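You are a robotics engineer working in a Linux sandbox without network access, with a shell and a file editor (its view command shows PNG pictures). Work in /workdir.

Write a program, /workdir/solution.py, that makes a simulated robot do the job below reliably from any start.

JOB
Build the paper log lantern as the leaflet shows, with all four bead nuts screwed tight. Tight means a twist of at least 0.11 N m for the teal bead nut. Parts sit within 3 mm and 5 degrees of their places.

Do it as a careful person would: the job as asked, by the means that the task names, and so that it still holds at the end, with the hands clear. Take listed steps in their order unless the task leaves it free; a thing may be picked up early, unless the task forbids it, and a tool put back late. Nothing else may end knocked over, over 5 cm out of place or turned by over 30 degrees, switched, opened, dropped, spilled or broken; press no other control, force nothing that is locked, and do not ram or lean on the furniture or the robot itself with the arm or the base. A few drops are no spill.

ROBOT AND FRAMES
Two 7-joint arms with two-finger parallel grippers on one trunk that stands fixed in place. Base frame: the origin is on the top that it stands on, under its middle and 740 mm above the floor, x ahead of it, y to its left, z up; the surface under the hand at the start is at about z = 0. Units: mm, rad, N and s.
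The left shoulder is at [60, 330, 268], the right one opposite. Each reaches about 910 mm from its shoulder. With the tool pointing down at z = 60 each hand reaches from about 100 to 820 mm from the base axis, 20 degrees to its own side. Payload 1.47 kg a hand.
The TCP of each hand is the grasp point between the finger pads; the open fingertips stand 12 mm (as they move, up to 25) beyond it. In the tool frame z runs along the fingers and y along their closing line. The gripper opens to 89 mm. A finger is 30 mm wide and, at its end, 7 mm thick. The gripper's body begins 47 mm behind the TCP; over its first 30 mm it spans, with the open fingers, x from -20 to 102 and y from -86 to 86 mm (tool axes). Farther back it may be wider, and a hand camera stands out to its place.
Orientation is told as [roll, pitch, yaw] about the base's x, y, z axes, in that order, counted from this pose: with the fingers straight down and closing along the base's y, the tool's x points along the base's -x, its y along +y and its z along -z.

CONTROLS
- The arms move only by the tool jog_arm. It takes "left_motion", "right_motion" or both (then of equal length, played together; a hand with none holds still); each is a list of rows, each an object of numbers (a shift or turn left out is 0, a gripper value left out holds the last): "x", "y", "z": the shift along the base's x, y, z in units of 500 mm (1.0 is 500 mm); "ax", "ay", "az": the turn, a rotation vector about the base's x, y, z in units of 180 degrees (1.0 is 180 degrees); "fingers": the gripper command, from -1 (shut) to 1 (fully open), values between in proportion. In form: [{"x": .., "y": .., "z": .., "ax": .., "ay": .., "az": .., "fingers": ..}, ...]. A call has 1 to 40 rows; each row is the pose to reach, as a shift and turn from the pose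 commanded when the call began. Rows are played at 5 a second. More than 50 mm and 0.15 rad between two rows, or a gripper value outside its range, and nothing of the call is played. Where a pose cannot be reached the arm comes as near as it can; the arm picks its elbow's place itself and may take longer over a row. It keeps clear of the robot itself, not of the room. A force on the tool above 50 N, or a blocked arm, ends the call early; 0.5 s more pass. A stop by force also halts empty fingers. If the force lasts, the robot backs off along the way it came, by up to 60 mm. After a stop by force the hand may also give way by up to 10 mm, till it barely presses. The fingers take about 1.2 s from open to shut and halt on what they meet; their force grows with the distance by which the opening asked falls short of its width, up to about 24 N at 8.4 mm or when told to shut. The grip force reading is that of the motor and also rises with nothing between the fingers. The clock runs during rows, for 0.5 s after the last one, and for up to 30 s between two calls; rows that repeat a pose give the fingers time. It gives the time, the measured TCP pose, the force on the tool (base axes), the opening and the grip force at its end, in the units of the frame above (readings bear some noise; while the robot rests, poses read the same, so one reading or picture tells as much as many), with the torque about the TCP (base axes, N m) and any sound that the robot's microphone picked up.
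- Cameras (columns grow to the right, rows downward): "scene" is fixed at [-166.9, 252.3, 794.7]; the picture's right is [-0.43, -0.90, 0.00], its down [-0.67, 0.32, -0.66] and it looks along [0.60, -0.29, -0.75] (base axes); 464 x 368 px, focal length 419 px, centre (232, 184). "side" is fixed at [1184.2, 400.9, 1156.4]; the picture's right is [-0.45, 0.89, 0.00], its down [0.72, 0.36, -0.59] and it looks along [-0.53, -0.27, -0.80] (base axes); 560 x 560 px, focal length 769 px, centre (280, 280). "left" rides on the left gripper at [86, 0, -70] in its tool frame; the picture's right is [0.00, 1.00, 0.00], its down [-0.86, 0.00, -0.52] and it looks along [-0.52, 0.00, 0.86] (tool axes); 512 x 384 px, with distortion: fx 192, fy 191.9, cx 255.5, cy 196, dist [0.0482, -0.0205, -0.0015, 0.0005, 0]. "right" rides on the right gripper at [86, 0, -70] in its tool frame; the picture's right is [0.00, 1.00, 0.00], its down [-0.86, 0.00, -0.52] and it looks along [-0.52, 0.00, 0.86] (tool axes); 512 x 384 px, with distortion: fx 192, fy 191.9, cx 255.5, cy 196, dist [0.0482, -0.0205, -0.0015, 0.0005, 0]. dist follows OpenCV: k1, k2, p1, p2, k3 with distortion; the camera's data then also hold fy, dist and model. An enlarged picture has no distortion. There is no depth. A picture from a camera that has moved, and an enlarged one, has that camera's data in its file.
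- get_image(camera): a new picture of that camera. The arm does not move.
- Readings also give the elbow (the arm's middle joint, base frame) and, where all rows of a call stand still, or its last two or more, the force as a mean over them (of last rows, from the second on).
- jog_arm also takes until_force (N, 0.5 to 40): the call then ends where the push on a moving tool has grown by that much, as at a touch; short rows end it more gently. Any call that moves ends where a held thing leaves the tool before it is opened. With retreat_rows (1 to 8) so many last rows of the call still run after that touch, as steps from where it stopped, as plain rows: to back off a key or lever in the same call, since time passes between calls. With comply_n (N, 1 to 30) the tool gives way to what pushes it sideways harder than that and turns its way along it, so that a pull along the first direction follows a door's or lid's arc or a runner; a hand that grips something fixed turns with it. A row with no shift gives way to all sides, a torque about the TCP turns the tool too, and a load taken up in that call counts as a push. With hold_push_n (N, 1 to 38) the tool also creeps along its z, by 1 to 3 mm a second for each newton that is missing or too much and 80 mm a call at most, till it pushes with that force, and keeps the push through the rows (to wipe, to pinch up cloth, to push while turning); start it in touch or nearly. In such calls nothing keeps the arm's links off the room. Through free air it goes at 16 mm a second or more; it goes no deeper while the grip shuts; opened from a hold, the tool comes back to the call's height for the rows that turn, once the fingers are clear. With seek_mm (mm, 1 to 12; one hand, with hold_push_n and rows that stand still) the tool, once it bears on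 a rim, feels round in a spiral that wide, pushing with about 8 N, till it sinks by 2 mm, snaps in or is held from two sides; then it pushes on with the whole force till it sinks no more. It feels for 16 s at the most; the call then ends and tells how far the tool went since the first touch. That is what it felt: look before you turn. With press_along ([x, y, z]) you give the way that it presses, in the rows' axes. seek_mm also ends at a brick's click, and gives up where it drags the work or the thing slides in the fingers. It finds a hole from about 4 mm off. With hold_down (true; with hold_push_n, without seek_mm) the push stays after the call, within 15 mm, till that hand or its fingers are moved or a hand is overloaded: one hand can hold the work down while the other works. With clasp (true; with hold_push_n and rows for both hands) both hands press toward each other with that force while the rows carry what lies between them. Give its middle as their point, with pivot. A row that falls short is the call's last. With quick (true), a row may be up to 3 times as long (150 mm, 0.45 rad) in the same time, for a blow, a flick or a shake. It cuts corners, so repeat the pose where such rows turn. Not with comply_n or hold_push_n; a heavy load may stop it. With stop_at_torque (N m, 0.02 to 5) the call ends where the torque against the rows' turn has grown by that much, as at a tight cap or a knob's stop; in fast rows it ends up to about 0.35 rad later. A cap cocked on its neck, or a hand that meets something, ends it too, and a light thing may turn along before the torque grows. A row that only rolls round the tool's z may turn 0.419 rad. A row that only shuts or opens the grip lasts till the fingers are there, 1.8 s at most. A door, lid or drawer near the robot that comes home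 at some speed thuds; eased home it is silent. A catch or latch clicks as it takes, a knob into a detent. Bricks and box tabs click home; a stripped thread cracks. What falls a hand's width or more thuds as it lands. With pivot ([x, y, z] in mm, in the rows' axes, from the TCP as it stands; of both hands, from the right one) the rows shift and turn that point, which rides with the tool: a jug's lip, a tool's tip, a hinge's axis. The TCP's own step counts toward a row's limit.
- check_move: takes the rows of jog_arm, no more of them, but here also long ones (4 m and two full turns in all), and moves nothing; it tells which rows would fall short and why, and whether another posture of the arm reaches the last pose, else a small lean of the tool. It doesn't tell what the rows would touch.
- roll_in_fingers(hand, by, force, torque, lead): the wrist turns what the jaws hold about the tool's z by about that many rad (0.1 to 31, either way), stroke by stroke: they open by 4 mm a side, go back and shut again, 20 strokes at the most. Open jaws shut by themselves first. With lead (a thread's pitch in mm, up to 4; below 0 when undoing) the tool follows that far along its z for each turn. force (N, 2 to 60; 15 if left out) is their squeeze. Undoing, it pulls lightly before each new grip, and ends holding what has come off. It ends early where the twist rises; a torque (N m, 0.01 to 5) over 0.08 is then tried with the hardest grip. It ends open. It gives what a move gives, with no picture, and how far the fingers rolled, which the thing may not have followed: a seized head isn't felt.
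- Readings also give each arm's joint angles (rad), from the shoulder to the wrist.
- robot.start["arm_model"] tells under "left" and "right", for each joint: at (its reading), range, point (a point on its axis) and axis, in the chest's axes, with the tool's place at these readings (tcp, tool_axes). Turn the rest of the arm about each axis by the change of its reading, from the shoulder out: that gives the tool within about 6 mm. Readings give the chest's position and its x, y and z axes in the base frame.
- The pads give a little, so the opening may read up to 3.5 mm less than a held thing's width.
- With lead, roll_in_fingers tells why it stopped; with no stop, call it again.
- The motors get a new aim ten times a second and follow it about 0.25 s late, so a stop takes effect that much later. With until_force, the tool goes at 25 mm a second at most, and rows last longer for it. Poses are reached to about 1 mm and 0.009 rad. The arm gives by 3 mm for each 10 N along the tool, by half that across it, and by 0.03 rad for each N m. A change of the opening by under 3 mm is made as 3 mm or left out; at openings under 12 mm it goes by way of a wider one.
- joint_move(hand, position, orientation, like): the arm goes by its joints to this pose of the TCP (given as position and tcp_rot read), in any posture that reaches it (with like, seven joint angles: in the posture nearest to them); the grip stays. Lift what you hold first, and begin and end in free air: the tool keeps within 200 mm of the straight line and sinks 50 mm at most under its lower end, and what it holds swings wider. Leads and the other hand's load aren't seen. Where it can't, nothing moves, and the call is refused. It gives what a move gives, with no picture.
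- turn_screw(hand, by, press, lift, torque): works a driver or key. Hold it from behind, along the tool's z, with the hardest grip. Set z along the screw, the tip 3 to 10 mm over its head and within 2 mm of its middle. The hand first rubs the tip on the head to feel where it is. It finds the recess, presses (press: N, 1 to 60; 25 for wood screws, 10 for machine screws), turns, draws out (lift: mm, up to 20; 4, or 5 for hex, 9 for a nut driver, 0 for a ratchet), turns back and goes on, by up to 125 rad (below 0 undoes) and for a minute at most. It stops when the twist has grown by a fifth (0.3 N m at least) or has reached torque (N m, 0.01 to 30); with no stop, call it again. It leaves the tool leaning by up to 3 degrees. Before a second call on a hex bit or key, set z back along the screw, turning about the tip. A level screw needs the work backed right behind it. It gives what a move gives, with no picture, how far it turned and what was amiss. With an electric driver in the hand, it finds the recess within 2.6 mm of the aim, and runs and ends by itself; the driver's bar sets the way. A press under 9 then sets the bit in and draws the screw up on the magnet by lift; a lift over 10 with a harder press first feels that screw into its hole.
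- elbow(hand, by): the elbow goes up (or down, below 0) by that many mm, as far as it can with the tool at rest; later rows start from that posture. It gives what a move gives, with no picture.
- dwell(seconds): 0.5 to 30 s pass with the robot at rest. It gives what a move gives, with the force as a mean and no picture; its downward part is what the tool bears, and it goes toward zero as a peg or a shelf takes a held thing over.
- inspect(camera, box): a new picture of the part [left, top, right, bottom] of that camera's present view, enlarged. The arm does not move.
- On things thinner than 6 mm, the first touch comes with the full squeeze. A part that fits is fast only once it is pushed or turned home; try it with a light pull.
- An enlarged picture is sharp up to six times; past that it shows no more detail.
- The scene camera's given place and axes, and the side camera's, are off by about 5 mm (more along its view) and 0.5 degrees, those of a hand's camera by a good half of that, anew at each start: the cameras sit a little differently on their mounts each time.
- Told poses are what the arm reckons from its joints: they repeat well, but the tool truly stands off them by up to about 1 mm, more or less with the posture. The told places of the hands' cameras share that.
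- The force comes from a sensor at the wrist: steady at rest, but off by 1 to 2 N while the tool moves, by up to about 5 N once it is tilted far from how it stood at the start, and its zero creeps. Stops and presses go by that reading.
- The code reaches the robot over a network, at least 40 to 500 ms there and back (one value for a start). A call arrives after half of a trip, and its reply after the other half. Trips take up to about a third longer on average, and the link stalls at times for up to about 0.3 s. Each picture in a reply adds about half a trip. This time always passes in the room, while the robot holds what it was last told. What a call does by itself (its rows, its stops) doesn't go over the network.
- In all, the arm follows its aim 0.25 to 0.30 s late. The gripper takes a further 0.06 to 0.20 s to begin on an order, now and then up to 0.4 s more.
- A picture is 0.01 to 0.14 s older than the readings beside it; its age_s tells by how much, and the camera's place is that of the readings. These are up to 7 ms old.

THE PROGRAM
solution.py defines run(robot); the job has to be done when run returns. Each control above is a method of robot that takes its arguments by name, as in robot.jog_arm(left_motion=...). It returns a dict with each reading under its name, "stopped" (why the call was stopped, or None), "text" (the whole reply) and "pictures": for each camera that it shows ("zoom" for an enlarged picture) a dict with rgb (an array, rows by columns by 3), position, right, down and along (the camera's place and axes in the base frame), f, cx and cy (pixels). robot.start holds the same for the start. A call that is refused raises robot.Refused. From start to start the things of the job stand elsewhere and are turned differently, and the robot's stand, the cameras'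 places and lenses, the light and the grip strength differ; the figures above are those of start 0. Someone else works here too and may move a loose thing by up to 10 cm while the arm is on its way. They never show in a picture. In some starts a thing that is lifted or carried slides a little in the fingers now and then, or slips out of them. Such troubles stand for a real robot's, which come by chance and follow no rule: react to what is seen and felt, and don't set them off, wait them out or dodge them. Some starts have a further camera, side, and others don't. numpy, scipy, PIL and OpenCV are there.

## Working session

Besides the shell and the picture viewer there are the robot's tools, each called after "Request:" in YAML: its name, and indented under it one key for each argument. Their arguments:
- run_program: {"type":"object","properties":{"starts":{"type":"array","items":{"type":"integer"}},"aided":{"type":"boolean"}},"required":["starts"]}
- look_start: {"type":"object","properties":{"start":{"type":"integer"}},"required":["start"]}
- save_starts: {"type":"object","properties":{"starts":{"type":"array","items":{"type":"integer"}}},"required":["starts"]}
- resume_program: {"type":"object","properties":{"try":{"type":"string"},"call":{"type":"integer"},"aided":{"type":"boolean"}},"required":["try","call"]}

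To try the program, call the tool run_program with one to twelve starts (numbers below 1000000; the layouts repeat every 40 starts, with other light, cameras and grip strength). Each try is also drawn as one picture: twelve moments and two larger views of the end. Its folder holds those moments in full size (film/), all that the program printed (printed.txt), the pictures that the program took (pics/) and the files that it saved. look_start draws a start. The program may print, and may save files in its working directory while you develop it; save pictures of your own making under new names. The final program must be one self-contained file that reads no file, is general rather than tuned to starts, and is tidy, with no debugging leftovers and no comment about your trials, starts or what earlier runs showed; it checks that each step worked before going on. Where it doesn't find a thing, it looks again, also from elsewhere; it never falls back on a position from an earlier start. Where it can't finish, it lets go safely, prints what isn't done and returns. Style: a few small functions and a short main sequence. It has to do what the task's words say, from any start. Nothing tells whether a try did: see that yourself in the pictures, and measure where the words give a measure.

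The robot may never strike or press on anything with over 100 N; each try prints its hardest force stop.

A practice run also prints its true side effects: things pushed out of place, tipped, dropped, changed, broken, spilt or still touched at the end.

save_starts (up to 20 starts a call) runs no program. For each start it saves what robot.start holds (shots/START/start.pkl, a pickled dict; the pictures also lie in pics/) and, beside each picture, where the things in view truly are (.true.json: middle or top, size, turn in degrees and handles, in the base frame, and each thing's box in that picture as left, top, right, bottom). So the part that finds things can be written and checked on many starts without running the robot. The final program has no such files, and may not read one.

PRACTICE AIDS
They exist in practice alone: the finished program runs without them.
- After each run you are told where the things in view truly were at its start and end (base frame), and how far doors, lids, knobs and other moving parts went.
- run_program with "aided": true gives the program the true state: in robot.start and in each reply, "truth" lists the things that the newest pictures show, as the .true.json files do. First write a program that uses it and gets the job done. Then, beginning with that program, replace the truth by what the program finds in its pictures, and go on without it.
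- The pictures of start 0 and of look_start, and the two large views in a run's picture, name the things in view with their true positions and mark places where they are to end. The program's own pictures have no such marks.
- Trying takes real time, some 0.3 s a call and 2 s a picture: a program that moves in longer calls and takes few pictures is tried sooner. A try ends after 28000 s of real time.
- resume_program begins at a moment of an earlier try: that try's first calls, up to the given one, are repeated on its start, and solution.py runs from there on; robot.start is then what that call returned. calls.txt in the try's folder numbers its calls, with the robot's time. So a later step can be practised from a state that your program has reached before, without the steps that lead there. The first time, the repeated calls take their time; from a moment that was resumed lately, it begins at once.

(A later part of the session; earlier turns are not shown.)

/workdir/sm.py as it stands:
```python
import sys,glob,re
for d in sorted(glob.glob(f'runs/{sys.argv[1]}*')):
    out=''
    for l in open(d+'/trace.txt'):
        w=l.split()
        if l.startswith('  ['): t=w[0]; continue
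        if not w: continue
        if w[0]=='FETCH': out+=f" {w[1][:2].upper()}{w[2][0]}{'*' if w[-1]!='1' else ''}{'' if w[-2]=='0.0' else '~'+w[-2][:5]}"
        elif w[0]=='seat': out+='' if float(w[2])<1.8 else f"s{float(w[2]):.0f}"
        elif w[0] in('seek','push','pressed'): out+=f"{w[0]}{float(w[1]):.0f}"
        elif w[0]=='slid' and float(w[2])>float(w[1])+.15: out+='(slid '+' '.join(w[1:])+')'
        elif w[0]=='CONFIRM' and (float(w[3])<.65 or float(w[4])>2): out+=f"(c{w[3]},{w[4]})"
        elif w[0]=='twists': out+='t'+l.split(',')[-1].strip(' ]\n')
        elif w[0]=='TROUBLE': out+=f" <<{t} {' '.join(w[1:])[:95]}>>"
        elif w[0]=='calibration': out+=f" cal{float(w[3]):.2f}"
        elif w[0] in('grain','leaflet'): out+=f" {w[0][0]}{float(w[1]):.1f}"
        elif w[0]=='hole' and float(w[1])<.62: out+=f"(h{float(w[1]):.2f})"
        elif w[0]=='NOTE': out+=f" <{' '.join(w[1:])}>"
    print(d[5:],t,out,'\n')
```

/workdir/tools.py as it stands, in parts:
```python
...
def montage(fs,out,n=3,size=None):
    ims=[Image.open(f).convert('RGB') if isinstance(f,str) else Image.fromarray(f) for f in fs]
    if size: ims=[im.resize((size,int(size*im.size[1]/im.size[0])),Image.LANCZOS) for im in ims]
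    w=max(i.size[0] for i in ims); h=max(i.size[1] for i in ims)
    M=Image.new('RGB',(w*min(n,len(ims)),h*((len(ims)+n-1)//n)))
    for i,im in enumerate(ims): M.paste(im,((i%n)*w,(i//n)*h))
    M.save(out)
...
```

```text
truly, at the end (base frame, mm): lantern base middle [281.0, 657.0, 48.0], turned 91.0 degrees; red card shade middle [469.0, 21.0, 30.0], turned -130.0 degrees; gold paper log middle [198.0, 300.0, 8.0], turned 20.0 degrees; gold paper log middle [365.0, 502.0, 8.0], turned 8.0 degrees; brown paper log middle [273.0, 30.0, 8.0], turned 1.0 degrees; brown paper log middle [287.0, -42.0, 8.0], turned 28.0 degrees; gold paper log middle [381.0, 248.0, 8.0], turned 168.0 degrees; gold paper log middle [173.0, 487.0, 8.0], turned 105.0 degrees; brown paper log middle [505.0, -110.0, 8.0], turned -60.0 degrees; brown paper log middle [251.0, -184.0, 8.0], turned 43.0 degrees; lantern top frame middle [446.0, 141.0, 30.0], turned -91.0 degrees; teal bead nut middle [409.0, 390.0, 11.0], turned -128.0 degrees; teal bead nut middle [358.0, 318.0, 11.0], turned 3.0 degrees; teal bead nut middle [359.0, -116.0, 11.0], turned -99.0 degrees; teal bead nut middle [170.0, -99.0, 11.0], turned -137.0 degrees
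trouble: the tea light is not where it was seen
trouble: dropped
Traceback (most recent call last):
  File "solution.py", line 1743, in run
    done = ready and all(attempt(bench, add_part, step) for step in STEPS[:max(TODO) + 1])
                     ~~~^^^^^^^^^^^^^^^^^^^^^^^^^^^^^^^^^^^^^^^^^^^^^^^^^^^^^^^^^^^^^^^^^^
  File "solution.py", line 1743, in <genexpr>
    done = ready and all(attempt(bench, add_part, step) for step in STEPS[:max(TODO) + 1])
                         ~~~~~~~^^^^^^^^^^^^^^^^^^^^^^^
  File "solution.py", line 1640, in attempt
    task(bench, *arguments)
    ~~~~^^^^^^^^^^^^^^^^^^^
  File "solution.py", line 1549, in add_part
    search_lantern(bench, step.kind)
    ~~~~~~~~~~~~~~^^^^^^^^^^^^^^^^^^
  File "solution.py", line 1143, in search_lantern
    for T, score in spot(view, kind, Chart(bench.base.T[:2, 3], 210, 3), heights=np.add(FOOTPRINTS[kind][0], level)):
                    ~~~~^^^^^^^^^^^^^^^^^^^^^^^^^^^^^^^^^^^^^^^^^^^^^^^^^^^^^^^^^^^^^^^^^^^^^^^^^^^^^^^^^^^^^^^^^^^^
  File "solution.py", line 349, in spot
    (low, seen), (high, seen_high) = (chart.matches(view, z, ALIKE.get(kind, [kind])) for z in heights or own_heights)
                                                                                               ^^^^^^^^^^^^^^^^^^^^^^
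ValueError: The truth value of an array with more than one element is ambiguous. Use a.any() or a.all()

start 1027: the program crashed; ended at 356 s after 169 calls; force stops 0; side effects: none; picture: runs/040_start1027/film.png
truly, at the start (base frame, mm): lantern base middle [444.0, 21.0, 48.0], turned -178.0 degrees; battery tea light middle [443.0, 188.0, 18.0], turned -161.0 degrees; red card shade middle [93.0, -24.0, 30.0], turned 107.0 degrees; gold paper log middle [757.0, -17.0, 8.0], turned 135.0 degrees; gold paper log middle [591.0, -195.0, 8.0], turned 171.0 degrees; brown paper log middle [332.0, 16.0, 8.0], turned -91.0 degrees; brown paper log middle [261.0, -72.0, 8.0], turned 72.0 degrees; gold paper log middle [588.0, -9.0, 8.0], turned -123.0 degrees; gold paper log middle [792.0, -164.0, 8.0], turned 3.0 degrees; brown paper log middle [251.0, 128.0, 8.0], turned 162.0 degrees; brown paper log middle [188.0, -199.0, 8.0], turned -10.0 degrees; lantern top frame middle [438.0, -150.0, 30.0], turned 180.0 degrees; teal bead nut middle [697.0, -228.0, 11.0], turned 58.0 degrees; teal bead nut middle [712.0, 154.0, 11.0], turned 66.0 degrees; teal bead nut middle [324.0, -162.0, 11.0], turned 163.0 degrees; teal bead nut middle [189.0, -16.0, 11.0], turned -45.0 degrees
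truly, at the end (base frame, mm): lantern base middle [444.0, 21.0, 48.0], turned -178.0 degrees; battery tea light middle [443.0, 21.0, 32.0], turned -174.0 degrees; red card shade middle [444.0, 21.0, 44.0], turned 155.0 degrees; gold paper log middle [757.0, -17.0, 8.0], turned 135.0 degrees; gold paper log middle [591.0, -195.0, 8.0], turned 171.0 degrees; brown paper log middle [332.0, 16.0, 8.0], turned -91.0 degrees; brown paper log middle [261.0, -72.0, 8.0], turned 72.0 degrees; gold paper log middle [514.0, 51.0, 22.0], turned 168.0 degrees; gold paper log middle [792.0, -164.0, 8.0], turned 3.0 degrees; brown paper log middle [251.0, 128.0, 8.0], turned 162.0 degrees; brown paper log middle [188.0, -199.0, 8.0], turned -10.0 degrees; lantern top frame middle [438.0, -150.0, 30.0], turned 180.0 degrees; teal bead nut middle [697.0, -228.0, 11.0], turned 58.0 degrees; teal bead nut middle [712.0, 154.0, 11.0], turned 66.0 degrees; teal bead nut middle [324.0, -162.0, 11.0], turned 163.0 degrees; teal bead nut middle [189.0, -16.0, 11.0], turned -45.0 degrees
trouble: dropped
Traceback (most recent call last):
  File "solution.py", line 1743, in run
    done = ready and all(attempt(bench, add_part, step) for step in STEPS[:max(TODO) + 1])
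                     ~~~^^^^^^^^^^^^^^^^^^^^^^^^^^^^^^^^^^^^^^^^^^^^^^^^^^^^^^^^^^^^^^^^^^
  File "solution.py", line 1743, in <genexpr>
    done = ready and all(attempt(bench, add_part, step) for step in STEPS[:max(TODO) + 1])
                         ~~~~~~~^^^^^^^^^^^^^^^^^^^^^^^
  File "solution.py", line 1640, in attempt
    task(bench, *arguments)
    ~~~~^^^^^^^^^^^^^^^^^^^
  File "solution.py", line 1549, in add_part
    search_lantern(bench, step.kind)
    ~~~~~~~~~~~~~~^^^^^^^^^^^^^^^^^^
  File "solution.py", line 1143, in search_lantern
    for T, score in spot(view, kind, Chart(bench.base.T[:2, 3], 210, 3), heights=np.add(FOOTPRINTS[kind][0], level)):
                    ~~~~^^^^^^^^^^^^^^^^^^^^^^^^^^^^^^^^^^^^^^^^^^^^^^^^^^^^^^^^^^^^^^^^^^^^^^^^^^^^^^^^^^^^^^^^^^^^
  File "solution.py", line 349, in spot
    (low, seen), (high, seen_high) = (chart.matches(view, z, ALIKE.get(kind, [kind])) for z in heights or own_heights)
                                                                                               ^^^^^^^^^^^^^^^^^^^^^^
ValueError: The truth value of an array with more than one element is ambiguous. Use a.any() or a.all()

start 1028: the program ran to its end; ended at 657 s after 295 calls; force stops 0; side effects: none; picture: runs/040_start1028/film.png
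truly, at the start (base frame, mm): lantern base middle [450.0, 28.0, 48.0], turned 180.0 degrees; battery tea light middle [705.0, -185.0, 18.0], turned 54.0 degrees; red card shade middle [293.0, -87.0, 30.0], turned -92.0 degrees; gold paper log middle [590.0, 56.0, 8.0], turned -93.0 degrees; gold paper log middle [336.0, 52.0, 8.0], turned -98.0 degrees; brown paper log middle [84.0, 127.0, 8.0], turned 95.0 degrees; brown paper log middle [269.0, 27.0, 8.0], turned -86.0 degrees; gold paper log middle [718.0, 77.0, 8.0], turned -109.0 degrees; gold paper log middle [707.0, -86.0, 8.0], turned -175.0 degrees; brown paper log middle [197.0, 12.0, 8.0], turned -76.0 degrees; brown paper log middle [119.0, -102.0, 8.0], turned 0.0 degrees; lantern top frame middle [430.0, -150.0, 30.0], turned -176.0 degrees; teal bead nut middle [635.0, 26.0, 11.0], turned -170.0 degrees; teal bead nut middle [796.0, 56.0, 11.0], turned 55.0 degrees; teal bead nut middle [289.0, -174.0, 11.0], turned 117.0 degrees; teal bead nut middle [95.0, -41.0, 11.0], turned 123.0 degrees
truly, at the end (base frame, mm): lantern base middle [450.0, 28.0, 48.0], turned 180.0 degrees; battery tea light middle [451.0, 28.0, 32.0], turned 83.0 degrees; red card shade middle [440.0, -58.0, 35.0], turned -53.0 degrees; gold paper log middle [590.0, 56.0, 8.0], turned -93.0 degrees; gold paper log middle [336.0, 52.0, 8.0], turned -98.0 degrees; brown paper log middle [84.0, 127.0, 8.0], turned 95.0 degrees; brown paper log middle [269.0, 27.0, 8.0], turned -86.0 degrees; gold paper log middle [718.0, 77.0, 8.0], turned -109.0 degrees; gold paper log middle [707.0, -86.0, 8.0], turned -175.0 degrees; brown paper log middle [197.0, 12.0, 8.0], turned -76.0 degrees; brown paper log middle [119.0, -102.0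, 8.0], turned 0.0 degrees; lantern top frame middle [430.0, -150.0, 30.0], turned -176.0 degrees; teal bead nut middle [635.0, 26.0, 11.0], turned -170.0 degrees; teal bead nut middle [796.0, 56.0, 11.0], turned 55.0 degrees; teal bead nut middle [289.0, -174.0, 11.0], turned 117.0 degrees; teal bead nut middle [95.0, -41.0, 11.0], turned 123.0 degrees
trouble: dropped
trouble: the shade is not where it was seen
trouble: the shade is not where it was seen
trouble: the shade is not where it was seen
trouble: the shade is not where it was seen
trouble: the shade is not where it was seen
trouble: the shade is not where it was seen
gave up at 1

start 1029: the program crashed; ended at 590 s after 309 calls; force stops 0; side effects: none; picture: runs/040_start1029/film.png
truly, at the start (base frame, mm): lantern base middle [507.0, 139.0, 48.0], turned -98.0 degrees; battery tea light middle [386.0, 29.0, 18.0], turned 157.0 degrees; red card shade middle [98.0, -130.0, 30.0], turned 124.0 degrees; gold paper log middle [791.0, 44.0, 8.0], turned -168.0 degrees; gold paper log middle [644.0, 158.0, 8.0], turned 74.0 degrees; brown paper log middle [337.0, 139.0, 8.0], turned 90.0 degrees; brown paper log middle [223.0, -169.0, 8.0], turned 5.0 degrees; gold paper log middle [692.0, -165.0, 8.0], turned 130.0 degrees; gold paper log middle [856.0, -100.0, 8.0], turned 179.0 degrees; brown paper log middle [206.0, 129.0, 8.0], turned -56.0 degrees; brown paper log middle [230.0, -12.0, 8.0], turned -87.0 degrees; lantern top frame middle [438.0, -132.0, 30.0], turned 4.0 degrees; teal bead nut middle [469.0, 11.0, 11.0], turned -160.0 degrees; teal bead nut middle [643.0, -72.0, 11.0], turned -100.0 degrees; teal bead nut middle [174.0, -80.0, 11.0], turned -36.0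 degrees; teal bead nut middle [312.0, 19.0, 11.0], turned 156.0 degrees
truly, at the end (base frame, mm): lantern base middle [507.0, 139.0, 48.0], turned -97.0 degrees; battery tea light middle [507.0, 139.0, 32.0], turned 150.0 degrees; red card shade middle [507.0, 139.0, 44.0], turned 176.0 degrees; gold paper log middle [791.0, 44.0, 8.0], turned -168.0 degrees; gold paper log middle [460.0, 145.0, 22.0], turned 82.0 degrees; brown paper log middle [337.0, 139.0, 8.0], turned 90.0 degrees; brown paper log middle [500.0, 93.0, 38.0], turned -8.0 degrees; gold paper log middle [554.0, 133.0, 22.0], turned 83.0 degrees; gold paper log middle [856.0, -100.0, 8.0], turned 179.0 degrees; brown paper log middle [541.0, 31.0, 8.0], turned -7.0 degrees; brown paper log middle [577.0, 162.0, 33.0], turned -13.0 degrees; lantern top frame middle [438.0, -132.0, 30.0], turned 4.0 degrees; teal bead nut middle [469.0, 11.0, 11.0], turned -160.0 degrees; teal bead nut middle [643.0, -72.0, 11.0], turned -100.0 degrees; teal bead nut middle [174.0, -80.0, 11.0], turned -36.0 degrees; teal bead nut middle [312.0, 19.0, 11.0], turned 156.0 degrees
trouble: dropped
trouble: dropped
Traceback (most recent call last):
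  File "solution.py", line 1743, in run
    done = ready and all(attempt(bench, add_part, step) for step in STEPS[:max(TODO) + 1])
                     ~~~^^^^^^^^^^^^^^^^^^^^^^^^^^^^^^^^^^^^^^^^^^^^^^^^^^^^^^^^^^^^^^^^^^
  File "solution.py", line 1743, in <genexpr>
    done = ready and all(attempt(bench, add_part, step) for step in STEPS[:max(TODO) + 1])
                         ~~~~~~~^^^^^^^^^^^^^^^^^^^^^^^
  File "solution.py", line 1640, in attempt
    task(bench, *arguments)
    ~~~~^^^^^^^^^^^^^^^^^^^
  File "solution.py", line 1549, in add_part
    search_lantern(bench, step.kind)
    ~~~~~~~~~~~~~~^^^^^^^^^^^^^^^^^^
  File "solution.py", line 1143, in search_lantern
    for T, score in spot(view, kind, Chart(bench.base.T[:2, 3], 210, 3), heights=np.add(FOOTPRINTS[kind][0], level)):
                    ~~~~^^^^^^^^^^^^^^^^^^^^^^^^^^^^^^^^^^^^^^^^^^^^^^^^^^^^^^^^^^^^^^^^^^^^^^^^^^^^^^^^^^^^^^^^^^^^
  File "solution.py", line 349, in spot
    (low, seen), (high, seen_high) = (chart.matches(view, z, ALIKE.get(kind, [kind])) for z in heights or own_heights)
                                                                                               ^^^^^^^^^^^^^^^^^^^^^^
ValueError: The truth value of an array with more than one element is ambiguous. Use a.any() or a.all()

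start 1030: the program ran to its end; ended at 281 s after 122 calls; force stops 0; side effects: none; picture: runs/040_start1030/film.png
truly, at the start (base frame, mm): lantern base middle [469.0, 18.0, 48.0], turned 174.0 degrees; battery tea light middle [828.0, -43.0, 18.0], turned 139.0 degrees; red card shade middle [176.0, -77.0, 30.0], turned 124.0 degrees; gold paper log middle [655.0, -179.0, 8.0], turned -26.0 degrees; gold paper log middle [616.0, -112.0, 8.0], turned 178.0 degrees; brown paper log middle [103.0, 36.0, 8.0], turned 87.0 degrees; brown paper log middle [289.0, 119.0, 8.0], turned -105.0 degrees; gold paper log middle [665.0, 95.0, 8.0], turned 123.0 degrees; gold paper log middle [784.0, 74.0, 8.0], turned 72.0 degrees; brown paper log middle [457.0, 164.0, 8.0], turned -150.0 degrees; brown paper log middle [211.0, 126.0, 8.0], turned -112.0 degrees; lantern top frame middle [442.0, -135.0, 30.0], turned 180.0 degrees; teal bead nut middle [769.0, -37.0, 11.0], turned -65.0 degrees; teal bead nut middle [652.0, -19.0, 11.0], turned -10.0 degrees; teal bead nut middle [345.0, -105.0, 11.0], turned 91.0 degrees; teal bead nut middle [255.0, -143.0, 11.0], turned 26.0 degrees
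truly, at the end (base frame, mm): lantern base middle [469.0, 18.0, 48.0], turned 174.0 degrees; battery tea light middle [828.0, -43.0, 18.0], turned 139.0 degrees; red card shade middle [176.0, -77.0, 30.0], turned 124.0 degrees; gold paper log middle [655.0, -179.0, 8.0], turned -26.0 degrees; gold paper log middle [616.0, -112.0, 8.0], turned 178.0 degrees; brown paper log middle [103.0, 36.0, 8.0], turned 87.0 degrees; brown paper log middle [289.0, 119.0, 8.0], turned -105.0 degrees; gold paper log middle [665.0, 95.0, 8.0], turned 123.0 degrees; gold paper log middle [784.0, 74.0, 8.0], turned 72.0 degrees; brown paper log middle [457.0, 164.0, 8.0], turned -150.0 degrees; brown paper log middle [211.0, 126.0, 8.0], turned -112.0 degrees; lantern top frame middle [442.0, -135.0, 30.0], turned 180.0 degrees; teal bead nut middle [769.0, -37.0, 11.0], turned -65.0 degrees; teal bead nut middle [652.0, -19.0, 11.0], turned -10.0 degrees; teal bead nut middle [345.0, -105.0, 11.0], turned 91.0 degrees; teal bead nut middle [255.0, -143.0, 11.0], turned 26.0 degrees
trouble: the tea light is gone from its place
trouble: the tea light is gone from its place
trouble: the tea light is gone from its place
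trouble: the tea light is gone from its place
trouble: the tea light is gone from its place
gave up at 0

start 1031: the program crashed; ended at 571 s after 320 calls; force stops 0; side effects: none; picture: runs/040_start1031/film.png
truly, at the start (base frame, mm): lantern base middle [184.0, -29.0, 48.0], turned 162.0 degrees; battery tea light middle [473.0, -168.0, 18.0], turned -74.0 degrees; red card shade middle [440.0, -303.0, 30.0], turned -171.0 degrees; gold paper log middle [409.0, 50.0, 8.0], turned 9.0 degrees; gold paper log middle [293.0, 313.0, 8.0], turned 134.0 degrees; brown paper log middle [173.0, -167.0, 8.0], turned -14.0 degrees; brown paper log middle [276.0, -220.0, 8.0], turned 0.0 degrees; gold paper log middle [188.0, 152.0, 8.0], turned 28.0 degrees; gold paper log middle [137.0, 231.0, 8.0], turned -11.0 degrees; brown paper log middle [190.0, -288.0, 8.0], turned 170.0 degrees; brown paper log middle [328.0, -360.0, 8.0], turned -87.0 degrees; lantern top frame middle [463.0, -58.0, 30.0], turned -95.0 degrees; teal bead nut middle [400.0, 162.0, 11.0], turned 32.0 degrees; teal bead nut middle [316.0, -68.0, 11.0], turned -118.0 degrees; teal bead nut middle [221.0, -342.0, 11.0], turned 10.0 degrees; teal bead nut middle [364.0, -469.0, 11.0], turned -5.0 degrees
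truly, at the end (base frame, mm): lantern base middle [184.0, -29.0, 48.0], turned 162.0 degrees; battery tea light middle [184.0, -29.0, 32.0], turned 13.0 degrees; red card shade middle [184.0, -29.0, 44.0], turned -114.0 degrees; gold paper log middle [169.0, -74.0, 22.0], turned -19.0 degrees; gold paper log middle [155.0, -104.0, 8.0], turned 165.0 degrees; brown paper log middle [228.0, -44.0, 38.0], turned 72.0 degrees; brown paper log middle [276.0, -220.0, 8.0], turned 0.0 degrees; gold paper log middle [199.0, 15.0, 22.0], turned -18.0 degrees; gold paper log middle [137.0, 231.0, 8.0], turned -11.0 degrees; brown paper log middle [190.0, -288.0, 8.0], turned 170.0 degrees; brown paper log middle [139.0, -15.0, 38.0], turned 72.0 degrees; lantern top frame middle [463.0, -58.0, 30.0], turned -95.0 degrees; teal bead nut middle [400.0, 162.0, 11.0], turned 32.0 degrees; teal bead nut middle [316.0, -68.0, 11.0], turned -118.0 degrees; teal bead nut middle [221.0, -342.0, 11.0], turned 10.0 degrees; teal bead nut middle [364.0, -469.0, 11.0], turned -5.0 degrees
trouble: the hand did not get to its place (stopped in row 8 (right hand): the held thing left the tool; the commanded pose is now the measured one)
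trouble: dropped
Traceback (most recent call last):
  File "solution.py", line 1743, in run
    done = ready and all(attempt(bench, add_part, step) for step in STEPS[:max(TODO) + 1])
                     ~~~^^^^^^^^^^^^^^^^^^^^^^^^^^^^^^^^^^^^^^^^^^^^^^^^^^^^^^^^^^^^^^^^^^
  File "solution.py", line 1743, in <genexpr>
    done = ready and all(attempt(bench, add_part, step) for step in STEPS[:max(TODO) + 1])
                         ~~~~~~~^^^^^^^^^^^^^^^^^^^^^^^
  File "solution.py", line 1640, in attempt
    task(bench, *arguments)
    ~~~~^^^^^^^^^^^^^^^^^^^
  File "solution.py", line 1549, in add_part
    search_lantern(bench, step.kind)
    ~~~~~~~~~~~~~~^^^^^^^^^^^^^^^^^^
  File "solution.py", line 1143, in search_lantern
    for T, score in spot(view, kind, Chart(bench.base.T[:2, 3], 210, 3), heights=np.add(FOOTPRINTS[kind][0], level)):
                    ~~~~^^^^^^^^^^^^^^^^^^^^^^^^^^^^^^^^^^^^^^^^^^^^^^^^^^^^^^^^^^^^^^^^^^^^^^^^^^^^^^^^^^^^^^^^^^^^
  File "solution.py", line 349, in spot
    (low, seen), (high, seen_high) = (chart.matches(view, z, ALIKE.get(kind, [kind])) for z in heights or own_heights)
                                                                                               ^^^^^^^^^^^^^^^^^^^^^^
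ValueError: The truth value of an array with more than one element is ambiguous. Use a.any() or a.all()
```

```bash
cd /workdir; grep -h 'NOTE DROP' runs/040*/trace.txt; python sm.py 040_start1030 | cut -c1-600; grep -n -B3 'TROUBLE' runs/040_start1030/trace.txt | cut -c1-170 | head -14; ls runs/040_start1030/pics | grep png | tr '\n' ' '
```

```text
NOTE DROP 0 light r 40 ([-49.0, -8.0, 32.0], 111, 0)
NOTE DROP 2 gold r 21 ([5.0, 35.0, 23.0], 179, 90)
NOTE DROP 1 shade r 72 ([8.0, -85.0, 45.0], 169, 2)
NOTE DROP 4 brown r 71 ([-16.0, 93.0, 25.0], 69, 17)
NOTE DROP 0 light r 38 ([243.0, -101.0, 13.0], 43, 134)
NOTE DROP 6 gold r 59 ([38.0, -109.0, 14.0], 163, 86)
NOTE DROP 7 gold r 38 ([19.0, 88.0, 9.0], 3, 90)
NOTE DROP 7 gold r 60 ([-10.0, 109.0, 8.0], 0, 0)
NOTE DROP 8 brown r 6 ([-37.0, -26.0, 68.0], 100, 88)
NOTE DROP 0 light r 58 ([-80.0, 780.0, -721.0], 99, 90)
NOTE DROP 2 gold r 56 ([71.0, 26.0, 22.0], 166, 49)
NOTE DROP 1 shade r 47 ([-10.0, -85.0, 35.0], 127, 105)
NOTE DROP 4 brown r 68 ([-102.0, -46.0, 8.0], 90, 180)
NOTE DROP 5 brown r 32 ([32.0, -65.0, 33.0], 85, 23)
NOTE DROP 6 gold r 73 ([4.0, 80.0, 8.0], 3, 0)
040_start1030 [280.7]  l6.9 cal0.84 cal0.85 LIr* <<[96.6] the tea light is gone from its place>>(c0.31,0.2) LIr* <<[137.8] the tea light is gone from its place>>(c0.3,0.3) LIr* <<[180.5] the tea light is gone from its place>>(c0.33,0.2) LIr* <<[222.4] the tea light is gone from its place>>(c0.31,0.3) LIr* <<[264.8] the tea light is gone from its place>>(c0.3,0.2) 

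25-FETCH light right [824.98256944 -42.69387015] 0.0 8
26-  [92.4] r jog_arm 2 rows to [0. 0. 0.] f=None  ->  p=[468.2, 17.2, 164.6] r=[-0.004, 0.002, 1.204] F=[-0.1, 0.0, 0.0] M=[-0.01, -0.01, 0.0] w=49.9/0.0 
27-  [96.6] r joint_move   ->  p=[736.1, -66.0, 158.8] r=[0.002, 0.601, -2.88] F=[-0.3, -0.4, 0.4] M=[0.03, -0.01, 0.01] w=49.9/0.1 
28:TROUBLE the tea light is gone from its place
--
43-FETCH light right [824.98256944 -42.69387015] 0.0 8
44-  [134.9] r jog_arm 2 rows to [0. 0. 0.] f=None  ->  p=[439.8, -330.1, 420.1] r=[0.004, 0.004, -3.138] F=[0.0, 0.0, 0.2] M=[0.0, -0.02, -0.01] w=49.9/0.0 
45-  [137.8] r joint_move   ->  p=[737.0, -66.0, 159.0] r=[-0.002, 0.595, -2.883] F=[-0.3, -0.2, 0.6] M=[0.0, 0.02, 0.02] w=49.9/0.2 
46:TROUBLE the tea light is gone from its place
--
61-FETCH light right [824.98256944 -42.69387015] 0.0 8
62-  [177.6] r jog_arm 2 rows to [0. 0. 0.] f=None  ->  p=[439.8, -330.2, 420.0] r=[0.005, 0.0, -3.137] F=[0.0, -0.3, 0.3] M=[0.05, 0.0, 0.0] w=49.9/0.1 
63-  [180.5] r joint_move   ->  p=[736.3, -66.6, 158.8] r=[0.002, 0.595, -2.876] F=[0.0, -0.7, 0.5] M=[0.09, 0.05, 0.07] w=49.9/0.0 
64:TROUBLE the tea light is gone from its place
000_left.png 000_right.png 000_scene.png 000_side.png 001_scene.png 002_right.png 003_left.png 004_side.png 011_scene.png 012_right.png 013_left.png 015_side.png 021_zoom.png 024_zoom.png 027_zoom.png 034_zoom.png 037_zoom.png 040_zoom.png 044_right.png 045_right.png 056_zoom.png 057_zoom.png 062_scene.png 063_right.png 064_left.png 065_side.png 070_right.png 071_right.png 081_zoom.png 082_zoom.png 087_scene.png 088_right.png 089_left.png 090_side.png 094_right.png 095_right.png 105_zoom.png 106_zoom.png 110_scene.png 111_right.png 112_left.png 113_side.png 117_right.png 118_right.png 127_zoom.png 128_zoom.png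 133_scene.png 134_right.png 135_left.png 136_side.png 140_right.png 141_right.png 150_zoom.png 151_zoom.png 
```

```bash
cd /workdir && python - <<'E'
from tools import *
d='runs/040_start1030/pics/'; import glob
f=sorted(glob.glob('runs/040_start1024/pics/*.png')); print([x.split('/')[-1] for x in f][14:])
montage([d+'044_right.png',d+'045_right.png']+[x for x in f if 'zoom' not in x][-3:-1],'m.png',2)
E
grep -n -B2 'TROUBLE' runs/040_start1024/trace.txt | cut -c1-170 | head -40
```

```text
['032_right.png', '035_zoom.png', '046_zoom.png', '051_right.png', '052_scene.png', '053_right.png', '062_zoom.png', '063_zoom.png', '068_scene.png', '069_right.png', '070_left.png', '072_side.png', '077_left.png', '078_left.png', '083_zoom.png', '084_zoom.png', '089_scene.png', '090_right.png', '091_left.png', '092_side.png', '098_left.png', '099_left.png', '103_zoom.png', '104_zoom.png', '109_scene.png', '110_right.png', '111_left.png', '112_side.png', '118_left.png', '119_left.png', '123_zoom.png', '124_zoom.png', '129_scene.png', '130_right.png', '131_left.png', '132_side.png']
37-  [96.4] r jog_arm 2 rows to [  6.8 -13.5  25. ] f=None  ->  p=[498.0, 120.9, 215.5] r=[0.0, 0.0, 1.611] F=[0.2, 0.6, -0.2] M=[-0.07, 0.04, 0.0] w=46.5/0.1 
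38-NOTE DROP 0 light r 38 ([243.0, -101.0, 13.0], 43, 134)
39:TROUBLE dropped
--
55-  [140.6] l joint_move   ->  p=[346.9, 769.0, 329.4] r=[-0.012, 0.002, -2.14] F=[0.1, -0.1, -0.1] M=[0.02, 0.02, 0.0] w=50.1/0.1 
56-  [142.8] l joint_move   ->  p=[692.9, 322.1, 180.8] r=[0.002, 0.002, 3.138] F=[0.0, 0.0, 0.3] M=[0.0, 0.0, 0.01] w=50.1/0.0 
57:TROUBLE the tea light is gone from its place
--
70-  [176.4] l joint_move   ->  p=[349.0, 768.2, 327.8] r=[-0.016, -0.002, -2.145] F=[-0.2, -0.3, -0.3] M=[0.02, -0.05, 0.01] w=50.1/0.1 
71-  [178.4] l joint_move   ->  p=[693.2, 322.1, 179.7] r=[-0.004, -0.003, 3.14] F=[-0.3, -0.1, -0.3] M=[-0.01, -0.05, 0.0] w=50.1/0.1 
72:TROUBLE the tea light is gone from its place
--
85-  [212.9] l joint_move   ->  p=[347.1, 768.5, 329.1] r=[-0.015, 0.0, -2.14] F=[0.0, 0.1, -0.2] M=[-0.02, -0.01, 0.0] w=50.1/0.1 
86-  [215.1] l joint_move   ->  p=[692.4, 323.0, 180.0] r=[0.002, 0.0, -3.138] F=[0.1, 0.0, -0.2] M=[0.0, 0.01, 0.0] w=50.1/0.1 
87:TROUBLE the tea light is gone from its place
--
98-FETCH light left [-18.45437907 299.41793334] 0.0 8
99-  [250.1] l jog_arm 2 rows to [0. 0. 0.] f=None  ->  p=[-97.3, 675.4, 419.9] r=[-0.002, -0.004, -1.142] F=[0.1, 0.3, 0.1] M=[-0.06, 0.01, 0.0] w=50.1/0.0 
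100:TROUBLE there is no clear way for the arm
101-FETCH light left [-18.45437907 299.41793334] 0.0 8
102-  [253.8] l jog_arm 2 rows to [0. 0. 0.] f=None  ->  p=[-97.3, 675.4, 419.9] r=[-0.002, -0.004, -1.142] F=[0.0, 0.1, -0.3] M=[-0.03, 0.0, 0.0] w=50.1/0.0 
103:TROUBLE there is no clear way for the arm
104-FETCH light right [-18.45437907 299.41793334] 0.0 8
105-  [257.9] r jog_arm 2 rows to [0. 0. 0.] f=None  ->  p=[319.6, -330.0, 420.0] r=[0.0, -0.002, -3.142] F=[0.3, 0.8, 0.0] M=[-0.1, 0.04, 0.0] w=50.4/0.1 
106:TROUBLE there is no clear way for the arm
107-FETCH light right [-18.45437907 299.41793334] 0.0 8
108-  [263.2] r jog_arm 2 rows to [0. 0. 0.] f=None  ->  p=[319.7, -330.0, 420.0] r=[0.0, -0.002, -3.142] F=[0.2, 0.7, 0.0] M=[-0.08, 0.03, 0.01] w=50.4/0.1 
109:TROUBLE there is no clear way for the arm
110:TROUBLE no hand reaches a tea light
111:TROUBLE no hand reaches a tea light
```

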